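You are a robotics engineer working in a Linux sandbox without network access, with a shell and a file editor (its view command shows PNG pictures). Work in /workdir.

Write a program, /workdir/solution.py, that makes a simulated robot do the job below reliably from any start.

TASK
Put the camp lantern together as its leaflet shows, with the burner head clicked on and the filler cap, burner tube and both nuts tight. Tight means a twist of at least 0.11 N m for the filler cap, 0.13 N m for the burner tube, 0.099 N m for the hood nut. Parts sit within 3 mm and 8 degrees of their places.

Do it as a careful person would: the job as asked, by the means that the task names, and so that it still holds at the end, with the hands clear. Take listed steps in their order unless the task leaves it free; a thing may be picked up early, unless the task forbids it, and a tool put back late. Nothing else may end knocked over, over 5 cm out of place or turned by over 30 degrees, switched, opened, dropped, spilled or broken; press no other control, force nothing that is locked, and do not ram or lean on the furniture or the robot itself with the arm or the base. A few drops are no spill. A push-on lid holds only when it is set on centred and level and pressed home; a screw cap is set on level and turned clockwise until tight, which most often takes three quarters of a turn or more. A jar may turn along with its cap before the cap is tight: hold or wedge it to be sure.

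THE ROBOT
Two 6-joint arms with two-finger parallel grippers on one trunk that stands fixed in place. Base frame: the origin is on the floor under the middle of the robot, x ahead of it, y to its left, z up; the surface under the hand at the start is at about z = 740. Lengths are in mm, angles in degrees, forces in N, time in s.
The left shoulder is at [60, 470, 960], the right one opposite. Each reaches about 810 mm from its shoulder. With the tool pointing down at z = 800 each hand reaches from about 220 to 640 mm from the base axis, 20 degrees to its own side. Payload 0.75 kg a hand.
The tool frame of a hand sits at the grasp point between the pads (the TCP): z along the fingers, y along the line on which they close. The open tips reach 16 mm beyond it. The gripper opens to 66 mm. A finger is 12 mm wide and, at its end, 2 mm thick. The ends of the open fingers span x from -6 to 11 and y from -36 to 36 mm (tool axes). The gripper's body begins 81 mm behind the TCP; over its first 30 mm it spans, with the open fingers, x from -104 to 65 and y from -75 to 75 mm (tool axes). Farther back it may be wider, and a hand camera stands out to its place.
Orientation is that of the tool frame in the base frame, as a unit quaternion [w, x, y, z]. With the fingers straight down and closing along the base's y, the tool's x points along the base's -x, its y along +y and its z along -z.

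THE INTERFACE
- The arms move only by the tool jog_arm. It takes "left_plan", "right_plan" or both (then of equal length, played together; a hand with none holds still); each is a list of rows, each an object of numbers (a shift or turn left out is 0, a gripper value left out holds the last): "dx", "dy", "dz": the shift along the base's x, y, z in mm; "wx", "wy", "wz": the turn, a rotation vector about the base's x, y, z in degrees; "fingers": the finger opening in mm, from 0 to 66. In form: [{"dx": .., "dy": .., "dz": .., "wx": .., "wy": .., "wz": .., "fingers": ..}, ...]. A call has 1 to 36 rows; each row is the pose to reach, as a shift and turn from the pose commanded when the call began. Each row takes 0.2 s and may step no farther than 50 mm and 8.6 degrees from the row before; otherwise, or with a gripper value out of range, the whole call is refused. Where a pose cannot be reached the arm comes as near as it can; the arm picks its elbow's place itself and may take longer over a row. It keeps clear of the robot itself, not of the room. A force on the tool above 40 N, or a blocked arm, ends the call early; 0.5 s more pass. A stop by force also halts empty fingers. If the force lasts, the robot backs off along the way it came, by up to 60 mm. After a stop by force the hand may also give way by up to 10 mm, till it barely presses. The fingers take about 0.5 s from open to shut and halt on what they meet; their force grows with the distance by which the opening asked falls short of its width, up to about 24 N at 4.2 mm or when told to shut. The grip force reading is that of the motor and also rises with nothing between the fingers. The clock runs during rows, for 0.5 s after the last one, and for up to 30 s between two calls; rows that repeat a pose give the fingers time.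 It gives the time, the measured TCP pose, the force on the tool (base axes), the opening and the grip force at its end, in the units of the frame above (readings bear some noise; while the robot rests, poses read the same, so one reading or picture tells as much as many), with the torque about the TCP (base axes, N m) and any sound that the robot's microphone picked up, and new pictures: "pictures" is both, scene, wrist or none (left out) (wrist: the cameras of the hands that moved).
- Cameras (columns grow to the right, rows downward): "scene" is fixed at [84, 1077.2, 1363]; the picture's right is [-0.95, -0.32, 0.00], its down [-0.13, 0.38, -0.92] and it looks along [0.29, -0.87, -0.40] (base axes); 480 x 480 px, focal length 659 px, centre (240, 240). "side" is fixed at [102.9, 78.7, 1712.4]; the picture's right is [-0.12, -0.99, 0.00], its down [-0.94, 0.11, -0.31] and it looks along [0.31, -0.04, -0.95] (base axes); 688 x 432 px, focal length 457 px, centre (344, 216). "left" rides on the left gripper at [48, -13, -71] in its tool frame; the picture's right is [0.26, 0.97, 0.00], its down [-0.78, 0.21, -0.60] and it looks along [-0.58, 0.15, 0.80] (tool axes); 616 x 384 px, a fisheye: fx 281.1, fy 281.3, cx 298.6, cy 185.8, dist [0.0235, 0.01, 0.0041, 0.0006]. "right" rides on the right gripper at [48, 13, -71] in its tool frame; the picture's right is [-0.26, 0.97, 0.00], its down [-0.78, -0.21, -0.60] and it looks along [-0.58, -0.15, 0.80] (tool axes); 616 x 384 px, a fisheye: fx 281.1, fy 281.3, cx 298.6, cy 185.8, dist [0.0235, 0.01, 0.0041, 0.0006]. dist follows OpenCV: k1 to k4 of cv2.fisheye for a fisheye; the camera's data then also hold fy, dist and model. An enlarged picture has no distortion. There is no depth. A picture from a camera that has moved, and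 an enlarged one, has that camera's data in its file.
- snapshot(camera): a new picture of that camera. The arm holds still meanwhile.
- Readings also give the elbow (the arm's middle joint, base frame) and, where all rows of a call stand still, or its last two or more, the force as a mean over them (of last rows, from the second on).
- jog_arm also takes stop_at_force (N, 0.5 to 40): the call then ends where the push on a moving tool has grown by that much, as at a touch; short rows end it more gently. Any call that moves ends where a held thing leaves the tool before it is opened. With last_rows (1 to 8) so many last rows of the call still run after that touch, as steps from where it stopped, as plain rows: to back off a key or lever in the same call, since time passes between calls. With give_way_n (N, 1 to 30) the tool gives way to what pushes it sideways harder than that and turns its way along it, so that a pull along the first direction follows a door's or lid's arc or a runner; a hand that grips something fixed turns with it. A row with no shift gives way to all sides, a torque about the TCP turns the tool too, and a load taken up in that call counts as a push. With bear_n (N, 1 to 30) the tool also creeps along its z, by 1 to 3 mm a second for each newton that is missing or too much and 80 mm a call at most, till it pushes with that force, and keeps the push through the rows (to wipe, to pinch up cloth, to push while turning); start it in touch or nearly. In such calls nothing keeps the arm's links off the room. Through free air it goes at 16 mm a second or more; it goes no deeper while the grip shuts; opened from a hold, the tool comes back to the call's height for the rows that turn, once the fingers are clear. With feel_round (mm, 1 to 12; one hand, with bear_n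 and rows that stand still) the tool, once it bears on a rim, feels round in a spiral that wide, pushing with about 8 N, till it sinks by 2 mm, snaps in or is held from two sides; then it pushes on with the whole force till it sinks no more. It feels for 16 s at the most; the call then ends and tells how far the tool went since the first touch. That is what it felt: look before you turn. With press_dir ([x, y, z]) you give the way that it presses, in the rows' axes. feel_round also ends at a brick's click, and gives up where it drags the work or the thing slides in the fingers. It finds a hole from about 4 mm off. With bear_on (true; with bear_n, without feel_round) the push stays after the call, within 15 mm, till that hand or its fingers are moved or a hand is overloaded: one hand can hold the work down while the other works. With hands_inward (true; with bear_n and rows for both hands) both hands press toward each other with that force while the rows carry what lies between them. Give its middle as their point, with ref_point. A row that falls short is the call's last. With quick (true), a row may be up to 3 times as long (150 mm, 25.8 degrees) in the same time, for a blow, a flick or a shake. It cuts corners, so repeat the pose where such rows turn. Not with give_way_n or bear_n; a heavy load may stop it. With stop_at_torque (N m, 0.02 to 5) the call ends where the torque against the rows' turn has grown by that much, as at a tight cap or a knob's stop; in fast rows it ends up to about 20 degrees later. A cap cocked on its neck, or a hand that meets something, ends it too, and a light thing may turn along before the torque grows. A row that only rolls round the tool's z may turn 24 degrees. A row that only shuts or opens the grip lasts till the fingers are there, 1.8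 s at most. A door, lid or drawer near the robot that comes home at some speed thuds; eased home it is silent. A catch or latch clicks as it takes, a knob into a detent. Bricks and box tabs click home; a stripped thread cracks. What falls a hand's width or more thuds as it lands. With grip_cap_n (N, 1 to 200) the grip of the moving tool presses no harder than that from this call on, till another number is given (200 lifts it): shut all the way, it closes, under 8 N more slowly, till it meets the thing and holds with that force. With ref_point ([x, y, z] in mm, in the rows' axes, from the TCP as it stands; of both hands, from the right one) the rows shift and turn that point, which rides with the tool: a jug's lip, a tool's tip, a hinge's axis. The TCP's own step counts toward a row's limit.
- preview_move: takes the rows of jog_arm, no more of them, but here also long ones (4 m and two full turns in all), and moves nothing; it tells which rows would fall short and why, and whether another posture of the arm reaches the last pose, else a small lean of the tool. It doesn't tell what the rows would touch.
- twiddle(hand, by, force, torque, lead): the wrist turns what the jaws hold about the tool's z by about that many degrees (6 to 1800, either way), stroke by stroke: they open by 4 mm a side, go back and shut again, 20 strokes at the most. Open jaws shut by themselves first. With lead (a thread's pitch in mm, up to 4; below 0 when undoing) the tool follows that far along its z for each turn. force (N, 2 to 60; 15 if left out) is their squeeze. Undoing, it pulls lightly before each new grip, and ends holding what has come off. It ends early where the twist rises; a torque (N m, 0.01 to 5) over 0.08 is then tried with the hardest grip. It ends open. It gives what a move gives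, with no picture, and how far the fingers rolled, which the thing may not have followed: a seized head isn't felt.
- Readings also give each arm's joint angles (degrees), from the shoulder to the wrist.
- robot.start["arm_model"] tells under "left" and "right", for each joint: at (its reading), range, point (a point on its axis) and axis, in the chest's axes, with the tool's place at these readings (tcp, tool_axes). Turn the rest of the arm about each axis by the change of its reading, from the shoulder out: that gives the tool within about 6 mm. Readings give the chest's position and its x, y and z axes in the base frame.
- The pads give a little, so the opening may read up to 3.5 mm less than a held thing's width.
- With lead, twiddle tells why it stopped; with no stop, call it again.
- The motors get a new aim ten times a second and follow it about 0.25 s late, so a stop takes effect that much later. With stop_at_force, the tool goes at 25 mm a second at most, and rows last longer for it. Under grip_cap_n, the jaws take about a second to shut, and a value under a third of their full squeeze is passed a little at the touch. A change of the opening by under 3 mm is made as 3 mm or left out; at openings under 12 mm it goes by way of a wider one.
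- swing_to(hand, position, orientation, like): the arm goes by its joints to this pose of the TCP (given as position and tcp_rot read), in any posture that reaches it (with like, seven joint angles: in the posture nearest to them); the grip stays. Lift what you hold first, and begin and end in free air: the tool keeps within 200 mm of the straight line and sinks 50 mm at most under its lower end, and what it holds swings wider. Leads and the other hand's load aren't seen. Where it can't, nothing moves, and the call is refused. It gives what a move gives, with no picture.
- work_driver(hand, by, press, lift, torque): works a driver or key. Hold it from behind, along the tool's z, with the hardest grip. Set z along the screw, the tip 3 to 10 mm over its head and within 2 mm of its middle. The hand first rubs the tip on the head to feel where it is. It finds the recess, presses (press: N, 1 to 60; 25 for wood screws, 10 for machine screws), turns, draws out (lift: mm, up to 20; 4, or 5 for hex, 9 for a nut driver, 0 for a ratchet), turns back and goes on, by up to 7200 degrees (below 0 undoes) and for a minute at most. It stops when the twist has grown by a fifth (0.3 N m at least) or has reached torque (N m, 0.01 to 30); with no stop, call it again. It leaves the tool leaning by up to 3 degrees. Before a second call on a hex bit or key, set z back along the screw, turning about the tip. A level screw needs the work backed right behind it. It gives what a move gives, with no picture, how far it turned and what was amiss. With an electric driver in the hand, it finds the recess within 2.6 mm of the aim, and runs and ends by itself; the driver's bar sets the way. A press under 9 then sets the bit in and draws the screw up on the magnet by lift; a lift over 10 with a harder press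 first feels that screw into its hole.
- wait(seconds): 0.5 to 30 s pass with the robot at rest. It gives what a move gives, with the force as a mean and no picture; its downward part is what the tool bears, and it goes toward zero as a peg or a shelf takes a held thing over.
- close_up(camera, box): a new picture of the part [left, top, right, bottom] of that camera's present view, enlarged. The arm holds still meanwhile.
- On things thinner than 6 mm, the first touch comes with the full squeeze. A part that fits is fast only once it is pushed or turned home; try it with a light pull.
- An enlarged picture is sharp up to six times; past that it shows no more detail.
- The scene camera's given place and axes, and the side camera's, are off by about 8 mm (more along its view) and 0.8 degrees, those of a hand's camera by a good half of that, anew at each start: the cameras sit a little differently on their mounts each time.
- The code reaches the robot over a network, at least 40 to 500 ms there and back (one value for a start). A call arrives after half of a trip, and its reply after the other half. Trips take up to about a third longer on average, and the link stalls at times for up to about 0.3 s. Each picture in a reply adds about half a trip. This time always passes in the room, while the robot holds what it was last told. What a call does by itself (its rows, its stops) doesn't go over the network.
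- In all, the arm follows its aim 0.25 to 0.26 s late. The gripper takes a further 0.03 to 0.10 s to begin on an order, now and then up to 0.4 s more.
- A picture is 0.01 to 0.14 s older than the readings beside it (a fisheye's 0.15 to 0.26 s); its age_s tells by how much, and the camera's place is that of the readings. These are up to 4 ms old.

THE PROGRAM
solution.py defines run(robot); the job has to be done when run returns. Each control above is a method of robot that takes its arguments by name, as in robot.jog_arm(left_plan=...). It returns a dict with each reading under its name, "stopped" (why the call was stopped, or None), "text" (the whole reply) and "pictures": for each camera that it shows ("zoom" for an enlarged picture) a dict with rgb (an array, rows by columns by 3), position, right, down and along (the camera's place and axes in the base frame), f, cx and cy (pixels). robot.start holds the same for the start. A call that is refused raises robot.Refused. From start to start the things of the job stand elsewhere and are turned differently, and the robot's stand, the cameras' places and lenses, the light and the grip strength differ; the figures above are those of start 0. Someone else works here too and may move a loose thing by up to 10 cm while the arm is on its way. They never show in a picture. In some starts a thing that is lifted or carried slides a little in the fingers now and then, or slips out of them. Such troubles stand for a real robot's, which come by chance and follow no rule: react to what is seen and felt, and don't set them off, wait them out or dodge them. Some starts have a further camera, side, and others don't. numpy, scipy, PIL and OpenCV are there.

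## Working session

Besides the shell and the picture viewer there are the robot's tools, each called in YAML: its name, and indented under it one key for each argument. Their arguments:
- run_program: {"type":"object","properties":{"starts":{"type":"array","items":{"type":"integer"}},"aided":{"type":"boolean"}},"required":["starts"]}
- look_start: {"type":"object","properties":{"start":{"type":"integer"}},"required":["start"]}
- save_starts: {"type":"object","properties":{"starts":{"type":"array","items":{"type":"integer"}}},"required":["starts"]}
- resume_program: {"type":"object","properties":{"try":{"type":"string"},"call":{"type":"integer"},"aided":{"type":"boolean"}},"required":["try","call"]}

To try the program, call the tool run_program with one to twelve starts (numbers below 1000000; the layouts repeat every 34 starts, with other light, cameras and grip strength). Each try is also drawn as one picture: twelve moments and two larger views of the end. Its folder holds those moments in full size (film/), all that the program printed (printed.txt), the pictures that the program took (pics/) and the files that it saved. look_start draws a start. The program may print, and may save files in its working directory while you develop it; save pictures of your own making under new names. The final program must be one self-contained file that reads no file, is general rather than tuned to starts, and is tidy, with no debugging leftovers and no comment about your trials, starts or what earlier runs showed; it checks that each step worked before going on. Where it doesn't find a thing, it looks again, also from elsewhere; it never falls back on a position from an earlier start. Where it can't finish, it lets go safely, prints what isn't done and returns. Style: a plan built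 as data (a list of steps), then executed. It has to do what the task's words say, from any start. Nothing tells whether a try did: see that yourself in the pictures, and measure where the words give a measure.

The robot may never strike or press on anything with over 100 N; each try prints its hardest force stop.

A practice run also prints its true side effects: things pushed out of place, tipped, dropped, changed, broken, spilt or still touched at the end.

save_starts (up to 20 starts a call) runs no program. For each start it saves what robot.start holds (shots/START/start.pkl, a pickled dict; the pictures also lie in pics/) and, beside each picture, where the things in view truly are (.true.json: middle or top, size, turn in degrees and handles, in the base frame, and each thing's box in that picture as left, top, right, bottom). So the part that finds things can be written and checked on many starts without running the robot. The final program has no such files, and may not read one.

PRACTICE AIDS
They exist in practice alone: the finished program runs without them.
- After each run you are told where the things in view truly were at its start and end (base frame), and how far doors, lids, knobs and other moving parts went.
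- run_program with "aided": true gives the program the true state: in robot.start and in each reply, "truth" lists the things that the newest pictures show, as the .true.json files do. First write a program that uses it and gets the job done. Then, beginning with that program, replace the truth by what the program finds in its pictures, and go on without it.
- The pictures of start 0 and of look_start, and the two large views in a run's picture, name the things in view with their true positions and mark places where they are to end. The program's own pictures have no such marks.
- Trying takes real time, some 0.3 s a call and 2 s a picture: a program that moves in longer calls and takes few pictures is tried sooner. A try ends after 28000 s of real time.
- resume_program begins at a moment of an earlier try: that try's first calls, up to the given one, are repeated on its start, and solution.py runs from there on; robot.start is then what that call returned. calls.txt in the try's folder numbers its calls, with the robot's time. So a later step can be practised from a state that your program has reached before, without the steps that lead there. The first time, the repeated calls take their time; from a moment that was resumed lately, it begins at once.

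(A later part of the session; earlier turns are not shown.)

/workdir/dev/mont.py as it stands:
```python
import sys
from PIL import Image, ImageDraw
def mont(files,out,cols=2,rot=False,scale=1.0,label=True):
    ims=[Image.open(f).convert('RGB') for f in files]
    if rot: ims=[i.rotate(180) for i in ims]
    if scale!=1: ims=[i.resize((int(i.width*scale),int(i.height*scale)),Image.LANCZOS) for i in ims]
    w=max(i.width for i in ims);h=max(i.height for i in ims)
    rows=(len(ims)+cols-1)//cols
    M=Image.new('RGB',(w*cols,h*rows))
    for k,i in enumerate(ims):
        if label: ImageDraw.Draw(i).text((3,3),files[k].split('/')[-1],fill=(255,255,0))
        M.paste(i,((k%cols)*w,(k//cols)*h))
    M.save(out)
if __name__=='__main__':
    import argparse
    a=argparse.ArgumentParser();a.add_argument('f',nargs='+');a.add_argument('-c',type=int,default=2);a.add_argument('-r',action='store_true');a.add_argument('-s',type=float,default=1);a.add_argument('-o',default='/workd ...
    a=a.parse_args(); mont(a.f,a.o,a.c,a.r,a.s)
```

```bash
cd /workdir; for s in 110 112 113 114 115 116 117 119 120; do echo "## $s"; awk '/===== put on the hood/{f=1} /===== run down/{f=0} f' runs/038_start$s/out.txt | grep -e 'look tank' -e 'SEAT' -e 'take hood' -e TROUB | sed 's/  */ /g; s/\[ /[/g' | cut -c1-130 | head -6; done; cat src/b_vision.py | sed -n '150,374p'
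```

```text
## 110
[971 1353s] look tank share 0.67 n 480 at [300.84 66.54 740.73] -29.5 step [0.7 1.14 0.73 0.49 -0.09 0.05]
[974 1358s] look tank share 0.65 n 764 at [301.24 63.96 739.83] -28.7 step [-0.08 0.1 -0.17 -0.08 -0.03 0.05]
[976 1360s] look tank share 0.58 n 243 at [301.27 63.98 739.89] -21.2 step [0.18 -0.08 -0.11 -0.03 -0.05 7.57]
[978 1362s] SEAT frame [0. 0.37 0.28] tilt [-0.14 0.11] yaw -0.2 share 0.35
[978 1362s] take hood right lean 30 at [622.57 -146.32]
[1036 1438s] TROUBLE Trouble('the hood does not go in') | set_on < carry_out
## 112
[958 1324s] look tank share 0.73 n 449 at [293.84 51.42 740.36] -30.7 step [-1.04 6.08 0.35 1.42 0.01 0.28]
[961 1328s] look tank share 0.67 n 794 at [296.36 45.03 739.78] -28.6 step [0.68 -0.11 -0.22 0.14 -0.02 0.15]
[963 1330s] look tank share 0.66 n 249 at [296.38 44.85 739.74] 50.0 step [-0.13 0.24 -0.26 0.06 -0.02 78.52]
[965 1333s] SEAT frame [0.01 0.12 0.2 ] tilt [-0.18 -0.21] yaw -2.2 share 0.29
[965 1333s] take hood right lean 30 at [647.6 -171.41]
[1023 1408s] TROUBLE Trouble('the hood does not go in') | set_on < carry_out
## 113
[936 1324s] look tank share 0.80 n 318 at [311.13 38.03 740.09] -21.0 step [0.88 -5.38 0.08 -0.6 -0.61 -0.49]
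[939 1329s] look tank share 0.65 n 672 at [309.53 40.94 738.93] -22.4 step [1.33 0.52 -1.07 -0.25 0.08 -0.19]
[941 1332s] look tank share 0.62 n 241 at [309.39 41.16 739.71] 6.2 step [-0. -0.48 -0.29 0.01 -0.02 28.61]
[943 1334s] SEAT frame [0.47 0.74 -0.27] tilt [-0.35 0.51] yaw 2.7 share 0.37
[943 1334s] take hood right lean 30 at [642.95 -122.27]
[1000 1410s] TROUBLE Trouble('the hood does not go in') | set_on < carry_out
## 114
[935 1419s] look tank share 0.74 n 214 at [310.83 50.43 740.94] -19.4 step [-2.01 4.17 0.94 0.19 0.13 0.56]
[938 1424s] look tank share 0.69 n 535 at [310.24 48.99 740.01] -19.0 step [-0.62 -0.09 0.01 -0.03 -0.01 0.15]
[940 1426s] look tank share 0.77 n 158 at [309.97 49.34 739.87] -13.6 step [-0.19 0.26 -0.13 0.03 -0.01 5.37]
[942 1429s] SEAT frame [-0.48 -0.2 0.36] tilt [-0.25 0.52] yaw 2.5 share 0.45
[942 1429s] take hood right lean 35 at [686.66 -152.45]
[1001 1513s] TROUBLE Trouble('the hood does not go in') | set_on < carry_out
## 115
[997 1594s] look tank share 0.65 n 502 at [312.48 55.67 740.73] -19.7 step [0.8 -0.25 0.73 -0.1 -0.16 -0.18]
[1000 1600s] look tank share 0.69 n 809 at [311.93 54.86 740.15] -20.1 step [0.5 -0.48 0.15 -0.03 -0.05 -0.15]
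[1002 1604s] look tank share 0.45 n 309 at [311.73 55.09 740.07] -141.1 step [-0.06 0.06 0.07 -0. 0.05 -121.04]
[1004 1606s] SEAT frame [0.02 -0.19 0.28] tilt [-0.05 0.02] yaw 1.5 share 0.42
[1004 1606s] take hood right lean 30 at [611.84 -163.28]
[1060 1694s] TROUBLE Trouble('the hood does not go in') | set_on < carry_out
## 116
[1002 1687s] look tank share 0.59 n 899 at [314.42 47.03 739.82] -18.5 step [0.62 -0.85 -0.18 -0.13 -0.04 -0.01]
[1005 1694s] look tank share 0.63 n 1014 at [314.24 47.9 740.03] -18.8 step [0.1 0.15 0.03 0.03 -0.01 -0.03]
[1007 1697s] look tank share 0.59 n 323 at [314.17 48.02 740.04] -19.2 step [-0.1 0.07 0.04 0.13 -0.01 -0.35]
[1009 1700s] SEAT frame [0.21 0.13 0.13] tilt [-0.09 0.11] yaw 0.3 share 0.63
[1009 1700s] take hood right lean 20 at [596.45 -141.55]
[1054 1778s] look tank share 0.76 n 250 at [314.28 47.53 740.1 ] -19.0 step [-0.03 -0.17 0.1 -0.05 -0.03 0.1 ]
## 117
[966 1487s] look tank share 0.62 n 979 at [288.43 38.74 739.95] -21.4 step [-0.29 -0.32 -0.05 -0.03 0.05 0.11]
[969 1492s] look tank share 0.64 n 1031 at [288.35 38.98 740.04] -21.5 step [-0.13 0.09 0.04 -0.03 0.04 0.01]
[971 1495s] look tank share 0.60 n 330 at [288.1 38.51 740.02] -22.0 step [-0.19 -0.75 0.02 0.19 0.12 -0.46]
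[973 1498s] SEAT frame [-0.02 0.73 0.14] tilt [0.04 0.18] yaw 0.1 share 0.67
[973 1498s] take hood right lean 10 at [543.18 -178.19]
[1029 1578s] TROUBLE Trouble('the hood does not go in') | set_on < carry_out
## 119
[1000 1827s] look tank share 0.65 n 824 at [297.76 76.6 739.96] -22.7 step [0.69 -1.14 -0.04 -0.16 0.01 -0.12]
[1003 1833s] look tank share 0.67 n 881 at [297.8 77.59 739.98] -22.8 step [0.08 0.16 -0.02 -0.02 -0.07 0.17]
[1005 1836s] look tank share 0.63 n 274 at [297.54 77.31 740.04] -22.6 step [-0.21 -0.2 0.04 -0.06 -0.11 0.12]
[1007 1840s] SEAT frame [0.12 0.04 0.12] tilt [0.18 -0.12] yaw -0.5 share 0.72
[1007 1840s] take hood right lean 20 at [594.79 -142.92]
[1050 1919s] look tank share 0.86 n 92 at [297.51 77.51 739.88] -22.6 step [0.13 0.14 -0.12 0.04 -0.09 -0.05]
## 120
[1076 1819s] look tank share 0.63 n 851 at [282.86 36.65 739.87] -20.6 step [2.03 -1.8 -0.13 -0.5 -0.17 0.37]
[1079 1825s] look tank share 0.65 n 963 at [281.02 39.22 740.17] -21.8 step [-0.58 0.45 0.17 -0.01 -0.03 -0.21]
[1081 1828s] look tank share 0.71 n 299 at [280.88 39.19 740. ] -22.7 step [-0.09 -0.25 0. 0.18 -0.02 -0.79]
[1083 1831s] SEAT frame [0.36 0.56 0.04] tilt [-0.05 0.13] yaw 0.3 share 0.67
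[1083 1831s] take hood right lean 20 at [588.27 -97.23]
[1125 1904s] look tank share 0.73 n 105 at [281.22 38.43 739.83] -22.6 step [0.23 -0.35 -0.17 0.03 -0.03 0.03]


def box(x, y, z):
    return [(a, b, c) for a in x for b in y for c in z]


# ---------------------------------------------------------------- pictures

def camera_pose(data):
    T = np.eye(4)
    T[:3, :3] = Rotation.from_matrix(
        np.c_[data["right"], data["down"], data["along"]]).as_matrix()
    T[:3, 3] = data["position"]
    return T


class Picture:
    """A picture, its lens, its camera's pose and the solids that ride with it."""

    PAD = 40

    def __init__(self, data, at, screens=()):
        self.maps = {}
        self.rgb = np.asarray(data["rgb"])
        self.image = np.sqrt(self.rgb.astype(np.float32) + 8) * 16
        self.f = np.array([data["f"], data.get("fy", data["f"])], float)
        self.centre = np.array([data["cx"], data["cy"]], float) - 0.5
        self.dist = data.get("dist")
        self.at, self.eye, self.screens = at, at[:3, 3], list(screens)
        self.size = np.array(self.rgb.shape[1::-1])

    def by_blueness(self):
        """The same picture with glass standing out from wood."""
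        other = copy.copy(self)
        r, g, b = np.moveaxis(cv2.GaussianBlur(self.rgb.astype(np.float32), (0, 0), 0.8), -1, 0)
        other.maps = {}
        other.image = np.dstack([500 * (b - r) / (b + r + 30), 4 * np.sqrt(g + 8)])
        return other

    def project(self, points):
        p = apply(inv(self.at), points)
        if self.dist is None:
            return self.centre + self.f * p[..., :2] / np.maximum(p[..., 2:], 1.0)
        off = np.maximum(norm(p[..., :2]), 1e-9)
        a = np.arctan2(off, p[..., 2])
        bent = a * np.polyval([*self.dist[::-1], 1.0], a * a)
        return self.centre + self.f * p[..., :2] * (bent / off)[..., None]

    def holds(self, pixels, margin=3):
        return ((pixels > margin) & (pixels < self.size - 1 - margin)).all(-1)

    def shows(self, points):
        """The share of these points that are in the picture and not behind the fingers."""
        seen = self.holds(self.project(points))
        for screen in self.screens:
            seen &= ~screen.hides(points, self.eye)
        return seen.mean()

    def scale(self, point):
        """Pixels per mm at a point."""
        return norm(self.project(point + self.at[:3, 0]) - self.project(point))

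    def colours(self, pixels, image=None):
        grid = np.asarray(pixels, np.float32).reshape(len(pixels), -1, 2)
        return cv2.remap(self.image if image is None else image, grid, None, cv2.INTER_LINEAR,
                         borderMode=cv2.BORDER_REPLICATE).reshape(*np.shape(pixels)[:-1], -1)

    def visible_edges(self, thing, others=(), spacing=5.0):
        """The points and tangents of a placed thing's lines that this picture shows,
        and weights that give its small features their due."""
        lines = thing.outlines(self.eye, spacing / self.scale(thing.at[:3, 3]))
        e = np.vstack([np.c_[line, np.full(len(line), k)] for k, line in enumerate(lines)])
        e = e[self.holds(self.project(e[:, :3]))]
        for solid in [thing, *others, *self.screens]:
            clear = e[:, :3] + 0.12 * e[:, 6:9] + 0.6 * unit(self.eye - e[:, :3])
            e = e[~solid.hides(clear, self.eye)]
        owner = e[:, 9].astype(int)
        weights = np.bincount(owner).clip(25)[owner] ** -0.5
        return e[:, :3], e[:, 3:6], weights / max(weights.sum(), 1e-9)

    def across(self, points, tangents):
        """The pixels of points on lines, and the unit normals of these lines there."""
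        pixels = self.project(points)
        run = unit(self.project(points + 0.05 * tangents) - pixels)
        return pixels, np.c_[-run[:, 1], run[:, 0]]

    def steps(self, pixels, normals, reach, stride=1.0):
        """How strongly the colour changes across a line, at offsets along each normal."""
        offsets = np.arange(-reach - 1, reach + 2) * stride
        grid = (pixels[:, None, None] + offsets[:, None, None] * normals[:, None, None]
                + np.array([-2, -1, 0, 1, 2.0])[:, None] * (normals[:, None, None, ::-1] * (1, -1)))
        line = self.colours(grid).mean(2)
        return norm(line[:, 2:] - line[:, :-2])

    def edge_maps(self, k):
        """For twelve directions, where the picture, k times smaller, has such an edge."""
        if k not in self.maps:
            small = cv2.resize(self.image, None, fx=1 / k, fy=1 / k, interpolation=cv2.INTER_AREA)
            small = cv2.GaussianBlur(small, (0, 0), 0.7)
            gx, gy = (cv2.Sobel(small, cv2.CV_32F, a, 1 - a) / 4 for a in (1, 0))
            self.maps[k] = []
            for a in np.arange(12, dtype=np.float32) * np.pi / 12:
                c, s = np.cos(a), np.sin(a)
                g = np.maximum(norm(c * gx + s * gy) - 1.5 * norm(c * gy - s * gx), 0)
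                self.maps[k].append(np.pad(cv2.GaussianBlur(g / (g + 14), (0, 0), 0.9), self.PAD))
        return self.maps[k]


# ---------------------------------------------------------- fitting shapes

def shifted(picture, thing, doubt, search, others=()):
    """The pose within search mm of a placed thing's at which its lines match best,
    and how well they do."""
    points, tangents, weights = picture.visible_edges(thing, others, 7.0)
    if len(points) < 8:
        return 0.0, thing.at
    middle = points.mean(0)
    reach = search * picture.scale(middle)
    k = max(1, round(reach / 24))
    r, maps = int(reach / k) + 1, picture.edge_maps(k)
    pixels, normals = picture.across(points, tangents)
    ways = np.round(np.arctan2(normals[:, 1], normals[:, 0]) / np.pi * 12).astype(int) % 12
    cells = np.round((pixels + 0.5) / k - 0.5).astype(int) + Picture.PAD
    score = sum(weight * maps[way][y - r:y + r + 1, x - r:x + r + 1]
                for weight, way, (x, y) in zip(weights, ways, cells))
    shift = (np.array(np.unravel_index(score.argmax(), score.shape))[::-1] - r) * k
    J = (picture.project(middle + 0.01 * np.eye(3)) - picture.project(middle)).T / 0.01
    gain = doubt[:3, :3] @ J.T
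    return score.max(), pose(gain @ np.linalg.solve(J @ gain + 1e-3 * np.eye(2), shift)) @ thing.at


def nearest_edges(picture, pixels, normals, reach):
    """For each point of a line: the offset of the likeliest edge, and its weight."""
    r = int(np.ceil(reach)) + 1
    g = picture.steps(pixels, normals, r)
    peak = (g[:, 1:-1] >= g[:, :-2]) & (g[:, 1:-1] > g[:, 2:])
    firm = g[:, 1:-1] ** 2 / (g[:, 1:-1] ** 2 + 10.0 ** 2)
    score = peak * firm * np.exp(-0.5 * (np.arange(1 - r, r) / (0.7 * reach)) ** 2)
    best, rows = score.argmax(1), np.arange(len(g))
    a, b, c = (g[rows, best + i] for i in range(3))
    offset = best + 1 - r + (0.5 * (a - c) / np.minimum(a - 2 * b + c, -1e-6)).clip(-0.5, 0.5)
    return offset, firm[rows, best] * peak[rows, best]


def spread(*deviations):
    """The covariance of independent errors: shifts along x, y, z and turns round them."""
    return np.diag(np.square(deviations, dtype=float))


def change(before, after, pivot=(0, 0, 0)):
    """The shift of a thing's pivot and its turn between two poses."""
    return np.r_[apply(after, pivot) - apply(before, pivot), turn_of(after @ inv(before))]


def changed(at, by, pivot=(0, 0, 0)):
    centre = apply(at, pivot)
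    return pose(centre + by[:3], by[3:]) @ pose(-centre) @ at


class Fit:
    """A fitted pose, its covariance, and the share of the lines in view that lie on edges."""

    def __init__(self, at, doubt, share=0.0, count=0):
        self.at, self.doubt, self.share, self.count = at, doubt, share, count


def refine(view, solids, at, guess, doubt, others, pivot):
    """Moves the solids from a pose till their lines lie on the picture's edges."""
    stiff = np.linalg.inv(doubt)
    for stage, reach in enumerate((9, 7, 6, 5, 4, 3, 3, 2.5, 2.5, 2.5)):
        if stage in (0, 3, 7):
            x, t, due = view.visible_edges(Placed(solids, at), others)
            x, t = apply(inv(at), x), t @ at[:3, :3]
        if len(x) < 12:
            return Fit(at, doubt)
        points = apply(at, x)
        pixels, normals = view.across(points, t @ at[:3, :3].T)
        offset, firm = nearest_edges(view, pixels, normals, reach)
        pull = np.stack([((view.project(points + 0.01 * a) - pixels) * normals).sum(1)
                         for a in np.eye(3)], 1) / 0.01
        J = np.c_[pull, np.radians(np.cross(points - apply(at, pivot), pull))]
        weight = firm * due * min(len(x), 40) / ((0.35 * reach) ** 2 + (0.15 * norm(pull)) ** 2)
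        off, move = change(guess, at, pivot), np.zeros(6)
        for _ in range(4):
            w = weight / (1 + ((offset - J @ move) / (0.35 * reach)) ** 2)
            left = np.linalg.inv(J.T * w @ J + stiff)
            move = left @ (J.T * w @ offset - stiff @ off)
        at = changed(at, move, pivot)
    return Fit(at, left, due @ (firm * (abs(offset - J @ move) < 1.7)), len(x))


def fit(view, solids, guess, doubt, search, others=(), pivot=(0, 0, 0), yaws=()):
    """The pose of the solids that matches a picture best.  doubt is the covariance of the
    guess at the pivot; the search goes so many mm to all sides, and through these yaws."""
    def likeliest(poses, reach, count):
        starts = [shifted(view, Placed(solids, at), doubt, reach, others) for at in poses]
        return [at for _, at in sorted(starts, key=lambda start: -start[0])[:count]]

    def best(starts):
        return max((refine(view, solids, at, guess, doubt, others, pivot) for at in starts),
                   key=lambda f: f.share)

    def turned(at, angles):
        return [at @ pose(turn=(0, 0, angle)) for angle in angles]

    def staggered(poses, by):
        return [pose(d * by * ray) @ at for d in depths for at in poses]

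    ray = unit(apply(guess, pivot) - view.eye)
    vague = (ray @ np.linalg.inv(doubt[:3, :3]) @ ray) ** -0.5
    depths = np.arange(-2.4, 2.5, 1.2 if vague > 2 else 2.4) if vague > 0.8 else [0]
    starts = likeliest(turned(guess, yaws), search, 2) if len(yaws) > 1 else [guess]
    found = best(likeliest(staggered(starts, vague), search, 3))
    for _ in range(3):
        starts, before = [found.at], found.share
        if len(yaws):
            starts += likeliest(turned(found.at, {-6, -4, -2, 2, 4, 6, *yaws}), 1.5, 2)
        if len(yaws) and np.ptp(yaws) > 180:
            starts += likeliest(turned(found.at, range(174, 187, 2)), 1.5, 2)
        if vague > 2 and found.share < 0.75:
            starts += likeliest(staggered([found.at], vague / 2), 8, 2)
        found = best(starts)
        if found.share < before + 0.03:
            break
    return found
```

```bash
cd /workdir; python3 dev/mont.py runs/038_start113/v093[69]* runs/038_start113/v094[13]* runs/038_start113/v0962* runs/038_start113/v1000* -c 3 -s 1.0
```

```text
(no output)
```

View /workdir/dev/m.png

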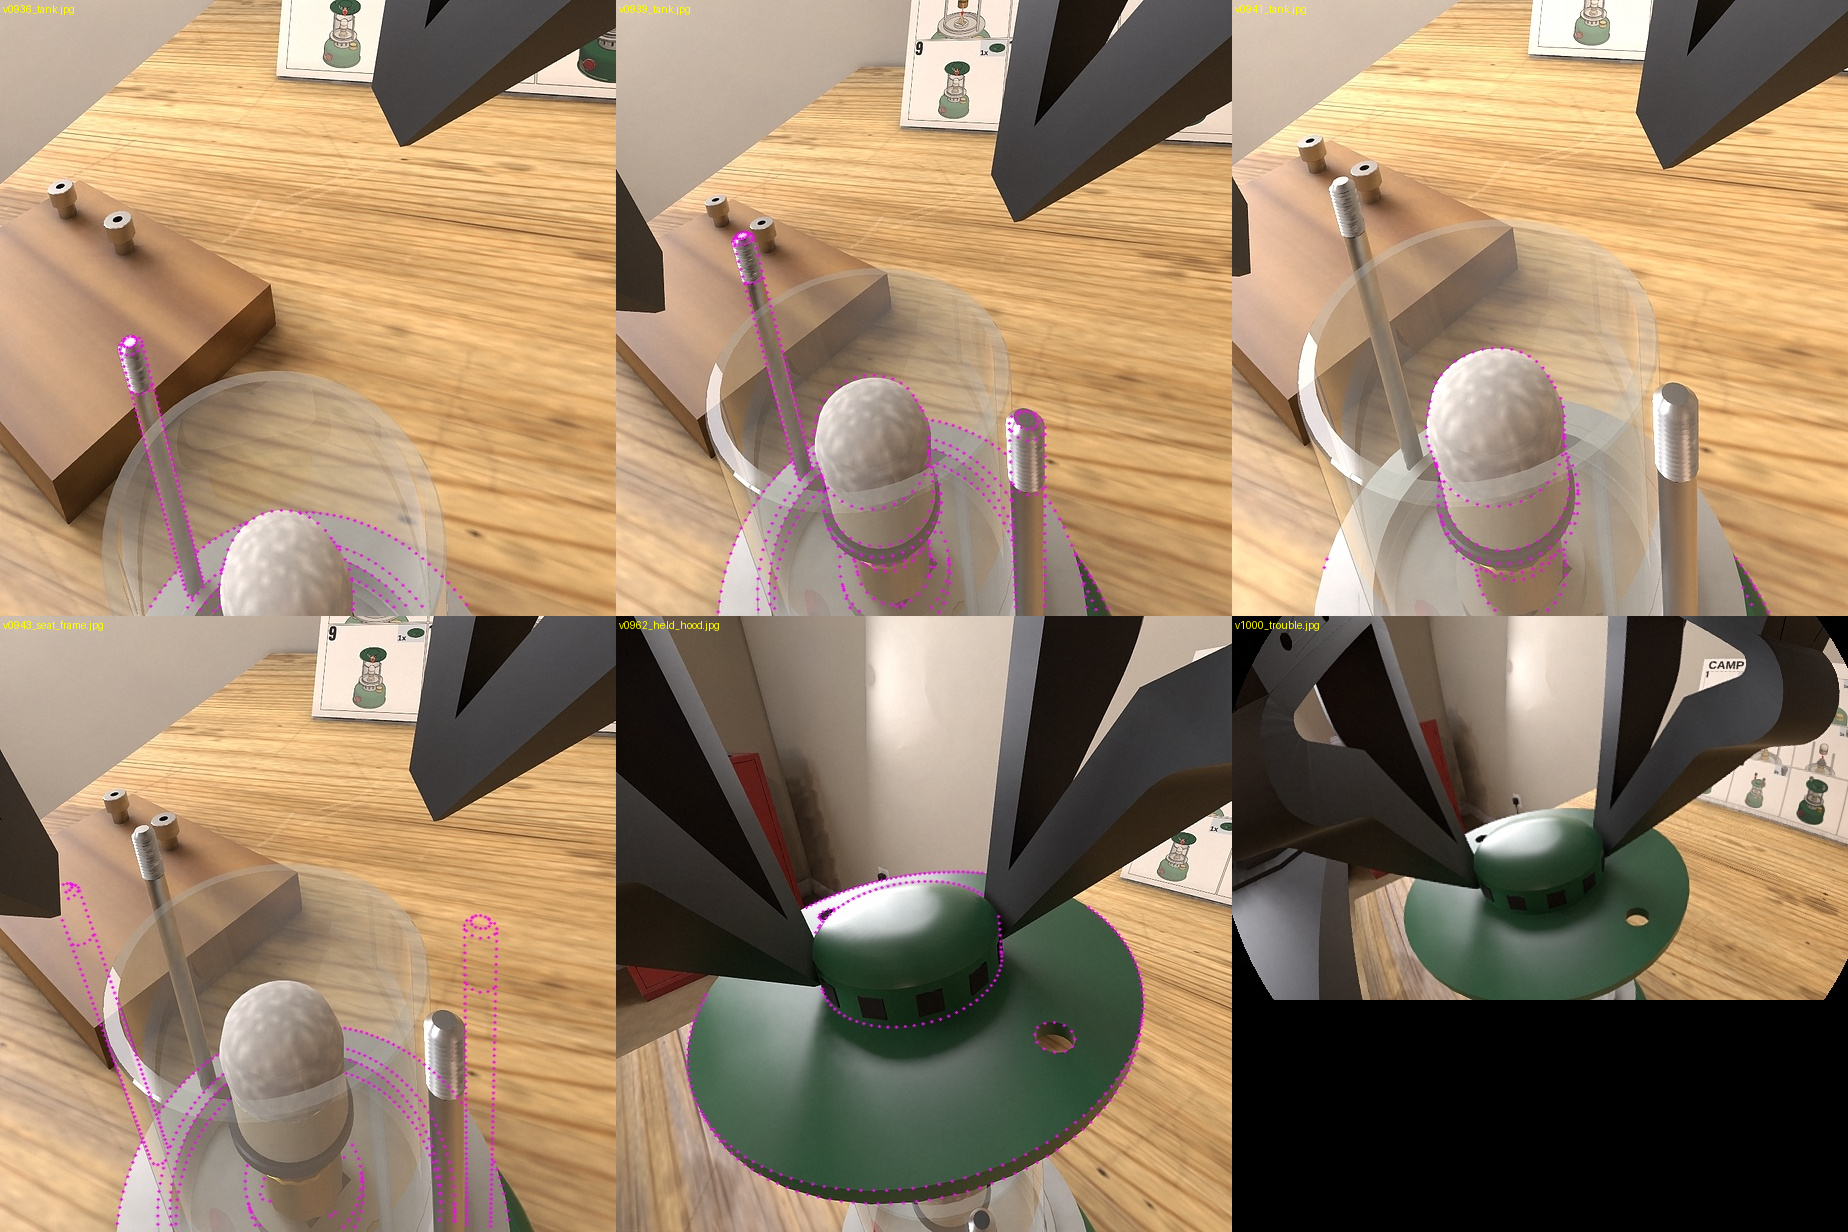

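```bash
cd /workdir; for s in 117; do awk '/===== put on the hood/{f=1} f' runs/038_start$s/out.txt | sed 's/  */ /g; s/\[ /[/g' | cut -c1-150 | grep -v 'to 159.5' | head -70; done; python3 dev/mont.py runs/038_start117/v097[13]* runs/038_start117/v09[789]*hood* runs/038_start117/v1029* runs/038_start117/v1074* -c 4 -s 0.75
```

```text
[962 1479s] ========= put on the hood
[962 1479s] CHECKPOINT hood
[963 1483s] grip 58 -> 57.0 0.1
[966 1487s] look tank share 0.62 n 979 at [288.43 38.74 739.95] -21.4 step [-0.29 -0.32 -0.05 -0.03 0.05 0.11]
[966 1487s] offsets right [-0.2 0.42 -0.66 0.03 0.68 -2.93] at [288.52 38.92 740. ]
[969 1492s] look tank share 0.64 n 1031 at [288.35 38.98 740.04] -21.5 step [-0.13 0.09 0.04 -0.03 0.04 0.01]
[969 1492s] offsets right [-0.18 0.4 -0.62 -0.01 0.63 -2.82] at [288.4 39.09 740. ]
[971 1495s] look tank share 0.60 n 330 at [288.1 38.51 740.02] -22.0 step [-0.19 -0.75 0.02 0.19 0.12 -0.46]
[971 1495s] offsets right [-0.13 0.48 -0.76 -0.13 0.77 -2.8 ] at [288.35 38.14 740. ]
[973 1498s] look seat frame share 0.67 n 1077 at [288.6 38.82 820.14] -21.8 step 
[973 1498s] SEAT frame [-0.02 0.73 0.14] tilt [0.04 0.18] yaw 0.1 share 0.67
[973 1498s] take hood right lean 10 at [543.18 -178.19]
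[974 1500s] grip 58 -> 57.0 0.0
[977 1506s] look hood share 0.83 n 364 at [545.76 -180.77 739.14] 7.3 step [2.59 -2.57 -0.86 -0.06 0.08 -0.6 ]
[977 1506s] offsets right [-0.13 0.29 -0.56 -0.11 0.66 -2.77] at [545.75 -180.69 740. ]
[980 1512s] look hood share 0.81 n 504 at [545.21 -180.13 739.83] 7.3 step [-0.54 0.55 -0.17 0.03 -0. 0.01]
[980 1512s] offsets right [-0.12 0.19 -0.4 -0.14 0.6 -2.68] at [544.81 -180.32 740. ]
[984 1520s] alight [-0.5 0.3 -0.5] [-0.1 -0.2 0.1]
[985 1522s] grip 0 -> 40.6 27.1
[988 1525s] look held hood share 0.81 n 390 at [547.3 -180.86 763.08] 7.1 step 
[988 1525s] held hood [2.48 -0.32 18.03] [-10.22 0.21 -56.38]
[991 1534s] look held hood share 0.68 n 385 at [286.73 40.08 928.05] -21.8 step 
[991 1534s] held hood [2.58 -0.34 18.92] [-10.47 0.42 -56.33]
[994 1539s] to 166.6 -> 164.9 [0. 0.1] tilt [0.4 0. ] Fz -0.2
[995 1540s] to 164.6 -> 164.9 [0.1 0.2] tilt [0.5 0.1] Fz 1.1
[996 1542s] to 163.3 -> 164.9 [0.3 0.6] tilt [0.4 0. ] Fz 8.1
[997 1543s] to 162.0 -> 164.9 [0.5 0.7] tilt [0.4 -0.1] Fz 7.3
[998 1544s] to 160.7 -> 164.9 [0.4 0. ] tilt [0.5 0.3] Fz 5.0
[999 1545s] to 159.4 -> 164.9 [0.4 -0. ] tilt [0.2 0.4] Fz 7.9
[1029 1578s] TROUBLE Trouble('the hood does not go in') | set_on < carry_out
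[1029 1578s] right hood gap 40.4 at [293.58 36.8 926.38]
[1035 1586s] look held hood share 0.66 n 371 at [289.77 40.99 930.72] -18.2 step 
[1035 1586s] held hood [1.92 -0.32 18.36] [-5.78 0.27 -57.01]
[1038 1591s] to 168.5 -> 166.4 [0.8 -0.2] tilt [0. 0.1] Fz 1.8
[1039 1592s] to 166.1 -> 166.1 [1. -0.1] tilt [-0.1 0.1] Fz 1.5
[1040 1593s] to 164.8 -> 165.1 [0.5 -0.2] tilt [0. 0.1] Fz 0.3
[1041 1594s] to 163.5 -> 165.1 [0.4 -0.1] tilt [0. 0.1] Fz 2.4
[1042 1595s] to 162.2 -> 165.2 [-0.5 -0.4] tilt [0.1 0.3] Fz -2.6
[1043 1596s] to 160.9 -> 165.1 [-0.9 -0.2] tilt [0.1 0.3] Fz 1.4
[1044 1598s] to 159.6 -> 165.1 [-0.8 -0.1] tilt [0.1 0.3] Fz 3.1
[1068 1624s] to 159.8 -> 159.6 [-2.8 0.9] tilt [0.1 0.5] Fz 2.3
[1069 1626s] to 158.5 -> 159.8 [-2.3 -0. ] tilt [0.1 0.6] Fz -3.1
[1070 1627s] to 157.2 -> 160.2 [-1.9 0.1] tilt [0.5 0.5] Fz -0.7
[1071 1628s] to 155.9 -> 159.9 [-1.2 0.1] tilt [0.4 0.4] Fz 2.8
[1072 1629s] to 154.6 -> 159.6 [-1.1 0.4] tilt [0.3 0.3] Fz 4.7
[1074 1630s] look held hood share 0.68 n 332 at [288.58 40.38 899.97] -19.3 step 
[1074 1630s] held hood [1.34 -0.28 18.02] [2.38 0.27 -57.25]
[1074 1630s] TROUBLE Trouble('the hood does not go down') | set_on < carry_out
[1074 1630s] right hood gap 40.4 at [287.78 39.71 922.99]
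[1080 1644s] look held hood share 0.68 n 332 at [288.23 40.32 922.91] 153.8 step 
[1080 1644s] held hood [1.02 -0.57 22.15] [3.67 0.63 -57.18]
[1083 1649s] to 169.0 -> 168.4 [-0.6 0.1] tilt [0.4 0.1] Fz 0.3
[1084 1650s] to 167.7 -> 166.1 [-0.4 -0.9] tilt [0.6 0.3] Fz 2.4
[1085 1651s] to 165.8 -> 165.6 [0.1 -0.2] tilt [0.5 0.3] Fz -0.6
[1086 1652s] to 164.5 -> 164.8 [0.3 0.2] tilt [0.5 0.3] Fz 8.6
[1087 1654s] to 163.2 -> 164.7 [0.6 0.3] tilt [0.4 0.1] Fz 10.4
[1088 1655s] to 161.9 -> 164.7 [0.4 -0. ] tilt [0.5 0.3] Fz 3.9
[1089 1656s] to 160.6 -> 161.9 [-0.1 -1.5] tilt [0.5 0.6] Fz 4.1
[1090 1657s] to 160.6 -> 161.2 [-0.5 -1.4] tilt [0.6 0.7] Fz 0.5
[1091 1658s] to 159.3 -> 161.2 [0.1 -0.1] tilt [0.4 0.4] Fz 5.0
[1092 1659s] to 158.0 -> 161.2 [0.2 0.3] tilt [0.4 0.3] Fz 1.0
[1093 1660s] to 156.7 -> 161.0 [0.1 -0.1] tilt [0.4 0.4] Fz 0.7
[1094 1661s] to 155.4 -> 160.9 [-0.1 -0.2] tilt [0.5 0.6] Fz 7.2
[1096 1663s] look held hood share 0.68 n 378 at [289.78 40.4 900.74] 153.6 step 
[1096 1663s] held hood [2.18 -0.79 22.27] [-4.17 1.23 -57.13]
[1096 1663s] TROUBLE Trouble('the hood does not go down') | set_on < carry_out
[1096 1663s] right hood gap 40.4 at [287.43 37.19 927.83]
[1102 1676s] look held hood share 0.64 n 378 at [288.03 40.14 927.92] -21.1 step 
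[1102 1676s] held hood [1.87 -0.38 22.1 ] [-4.62 0.74 -57.11]
[1105 1681s] to 167.9 -> 166.4 [-0.9 -0.6] tilt [0.2 0.5] Fz 0.0
```

View /workdir/dev/m.png

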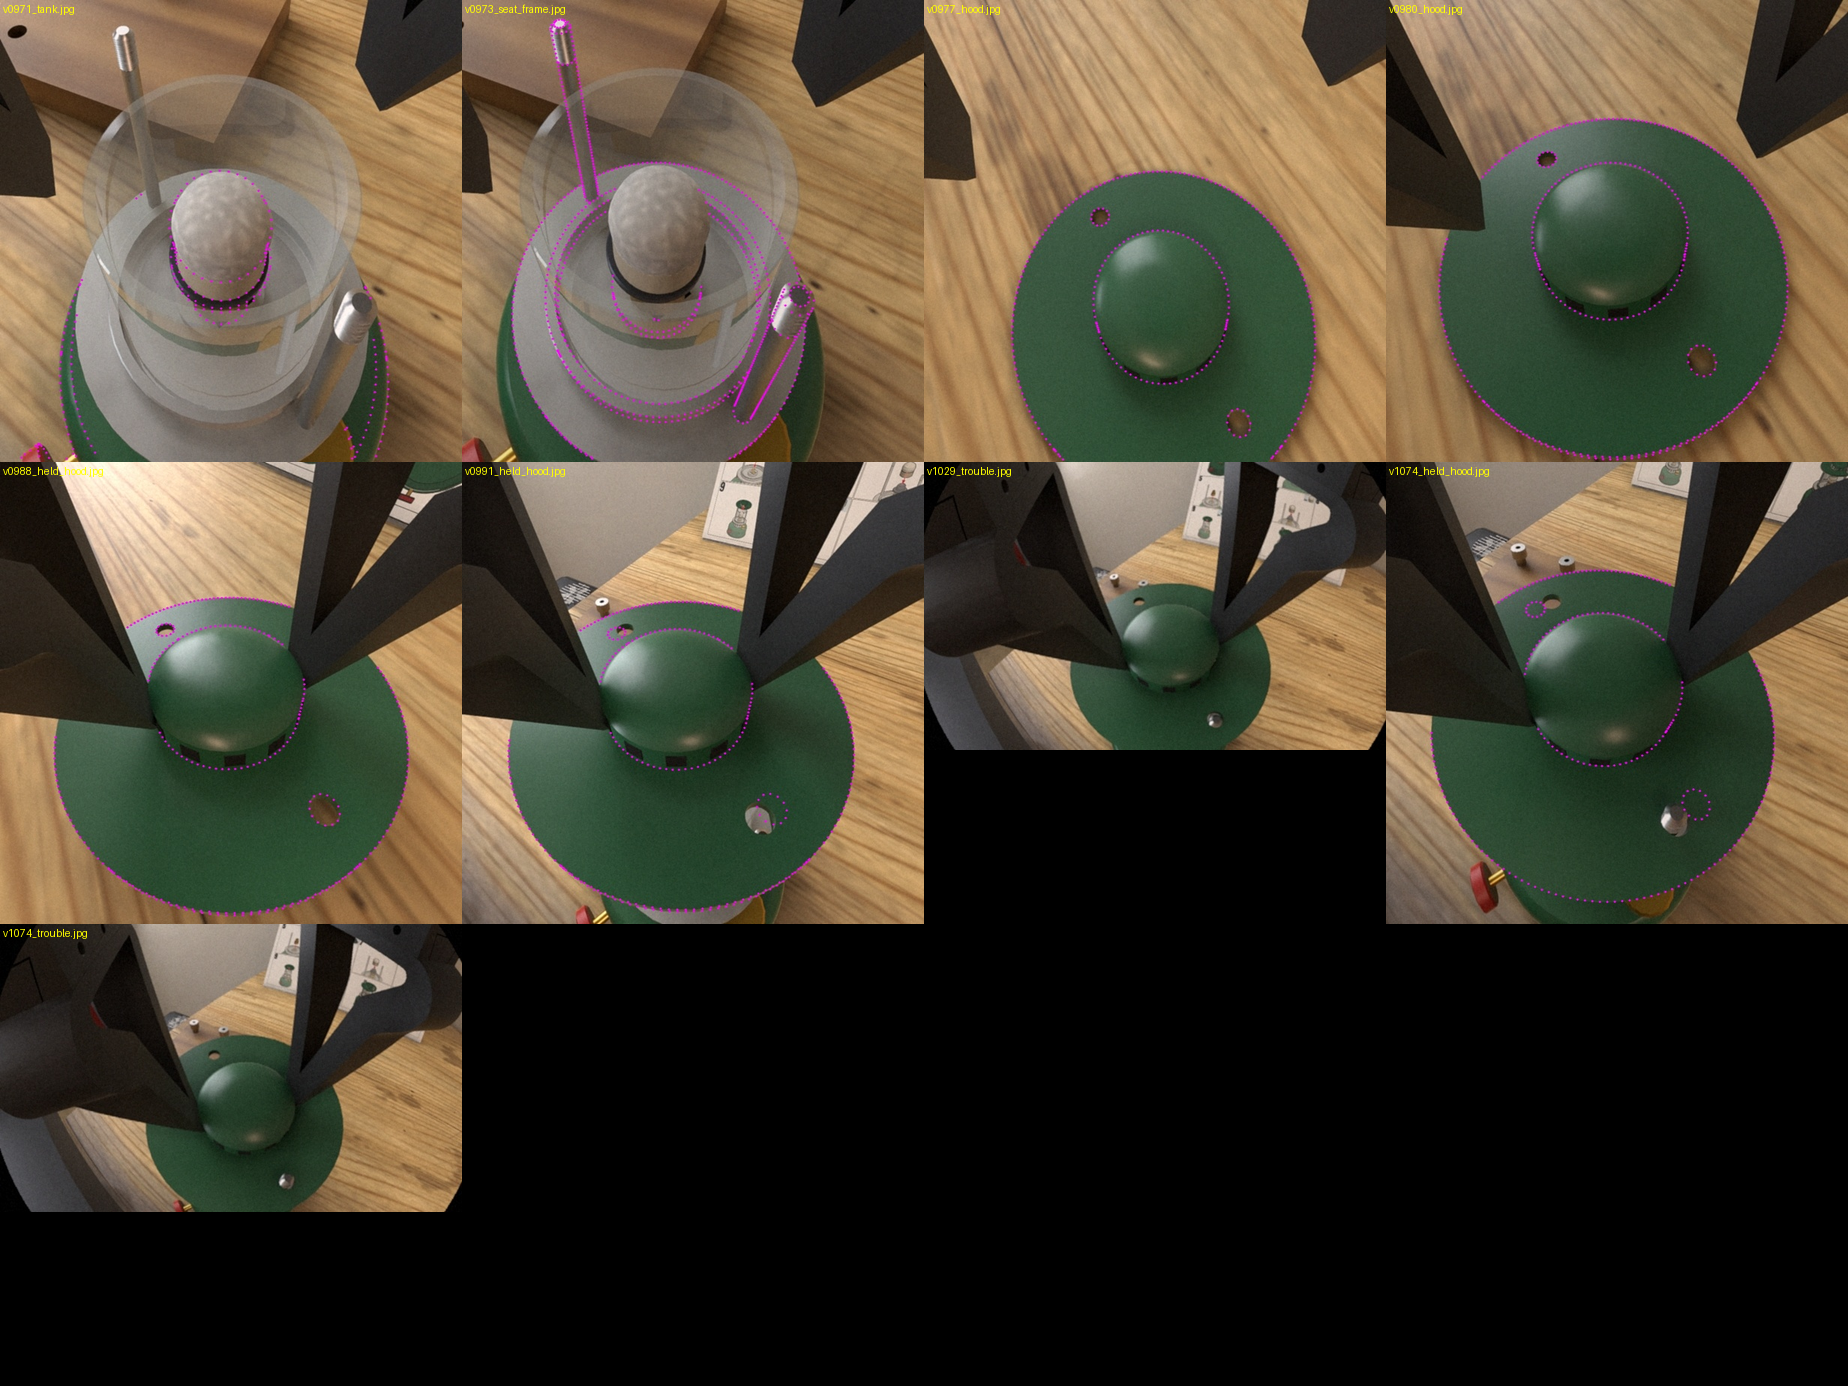

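```bash
cd /workdir; cat dev/tw.py; python3 dev/tw.py 038 14 nut | cut -c1-260
```

```text
import sys,re,glob
# tw.py RUN [n] : last twists of each screwing, with the tank's yaw change
N=int(sys.argv[2]) if len(sys.argv)>2 else 12
for d in sorted(glob.glob(f'/workdir/runs/{sys.argv[1]}*')):
    for sec in open(d+'/out.txt').read().split('=========')[1:]:
        t=re.findall(r'turned (-?\d+) twist (\S+) lag (\S+) Fz (\S+) tips \[ *\S+ +\S+ +([-\d.]+)',sec)
        if not t or (len(sys.argv)>3 and sys.argv[3] not in sec.split('\n')[0]): continue
        y=re.findall(r'look tank share.*?\] (\S+) step',sec)
        print(d[-3:],sec.split('\n')[0][-6:],t[-1][0],' '.join('%d'%round(100*float(x[1])) for x in t[-N:]),'| z',t[-1][4],'yaw',y[1] if len(y)>1 else '',y[-2],y[-1])
114 st nut 2102 4 3 7 8 3 3 4 7 5 4 5 1 6 3 | z 16.18 yaw -16.6 -15.3 -15.7
114 nd nut 2237 8 6 7 8 5 4 5 8 6 9 12 20 21 21 | z 12.71 yaw -15.2 -19.6 -18.1
114 st nut 2230 4 0 8 6 2 7 11 11 14 12 18 16 18 | z 13.55 yaw -19.6 -20.2 -19.8
114 nd nut 2229 15 8 6 3 8 17 12 10 8 2 12 21 20 | z 5.73 yaw -19.7 -20.7 -21.0
116 st nut 2102 4 4 5 0 2 2 8 6 5 4 4 1 3 2 | z 15.18 yaw -20.9 -22.7 -22.7
116 nd nut 2268 0 3 6 3 2 3 0 5 7 5 10 23 23 19 | z 11.52 yaw -23.0 -19.8 -18.4
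116 st nut 2220 4 8 6 7 8 3 9 10 15 20 20 | z 14.54 yaw -20.4 -20.6 -20.5
116 nd nut 2192 16 5 3 9 13 21 22 | z 9.26 yaw -18.8 -18.9 -19.3
119 st nut 2102 3 4 1 0 4 8 4 1 5 5 5 2 0 0 | z 12.61 yaw -22.5 -25.4 -25.5
119 nd nut 2261 3 1 4 2 5 3 4 5 7 10 14 17 18 20 | z 11.48 yaw -26.2 -25.3 -23.7
119 st nut 2223 5 2 7 4 6 7 10 13 11 13 13 17 19 | z 14.89 yaw -25.2 -26.2 -26.2
119 nd nut 2221 5 10 18 12 11 6 6 11 21 21 | z 10.34 yaw -26.0 -26.2 -26.5
120 st nut 2102 5 4 8 6 4 3 5 4 3 5 8 3 6 3 | z 14.81 yaw -24.0 -22.3 -21.7
120 nd nut 2220 6 7 4 2 5 2 2 5 7 6 11 16 19 22 | z 15.33 yaw -22.5 -19.8 -20.0
120 st nut 2230 4 5 5 4 6 8 7 11 13 12 14 18 17 | z 13.86 yaw -19.9 -20.3 -20.2
120 nd nut 2184 1 21 17 17 | z 10.32 yaw -20.6 -20.3 -20.9
```

```bash
cd /workdir; python3 dev/tw.py 038 9 cap | cut -c1-200;  python3 dev/tw.py 038 9 tube | cut -c1-200
```

```text
110 er cap 1095 2 3 -1 4 7 15 19 21 26 | z 4.38 yaw -20.2 -22.6 -22.3
111 er cap 1084 4 6 3 4 4 10 19 24 20 | z 3.8 yaw -19.4 -19.9 -20.4
112 er cap 1084 4 1 2 1 2 9 24 26 34 | z 3.54 yaw -20.4 -21.5 -21.7
113 er cap 1089 4 7 6 3 8 18 15 14 21 | z 3.42 yaw -19.5 -21.9 -21.6
114 er cap 1090 7 5 1 7 9 12 19 21 18 | z 4.74 yaw -20.1 -19.8 -19.6
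115 er cap 1082 4 0 3 2 15 16 16 18 17 | z 3.67 yaw -19.7 -20.6 -20.8
116 er cap 1084 6 3 -1 3 2 6 21 25 19 | z 4.24 yaw -20.1 -20.4 -20.1
117 er cap 1090 8 2 7 3 2 13 20 23 24 | z 5.25 yaw -20.2 -21.3 -21.0
119 er cap 1099 6 2 9 17 23 15 14 5 21 | z 2.99 yaw -19.9 -20.4 -20.0
120 er cap 1084 6 2 6 5 8 9 21 23 23 | z 5.41 yaw -20.6 -23.7 -23.6
121 er cap 1089 9 1 5 4 5 13 21 22 28 | z 6.16 yaw -19.6 -18.5 -18.6
110 r tube 1575 9 10 14 12 9 8 22 20 17 | z 6.42 yaw -28.5 -26.8 -29.1
112 r tube 1508 6 8 12 11 20 21 8 18 25 | z 6.53 yaw -27.3 -24.9 -27.1
113 r tube 1508 3 2 5 10 17 19 19 18 17 | z 4.46 yaw -21.8 -22.7 -22.8
114 r tube 1498 6 8 4 6 5 10 22 19 20 | z 4.9 yaw -18.8 -19.8 -19.8
115 r tube 1508 -4 3 7 8 20 21 9 19 22 | z 5.95 yaw -20.3 -20.3 -20.3
116 r tube 1513 6 9 -4 19 17 11 16 20 20 | z 4.04 yaw -19.4 -19.8 -19.9
117 r tube 1491 7 8 4 7 7 18 22 18 20 | z 6.5 yaw -21.1 -21.0 -21.0
119 r tube 1496 -2 0 5 5 17 18 19 16 22 | z 3.8 yaw -22.3 -22.7 -23.5
120 r tube 1521 16 13 7 10 18 14 2 17 22 | z 3.36 yaw -23.1 -23.7 -23.8
```

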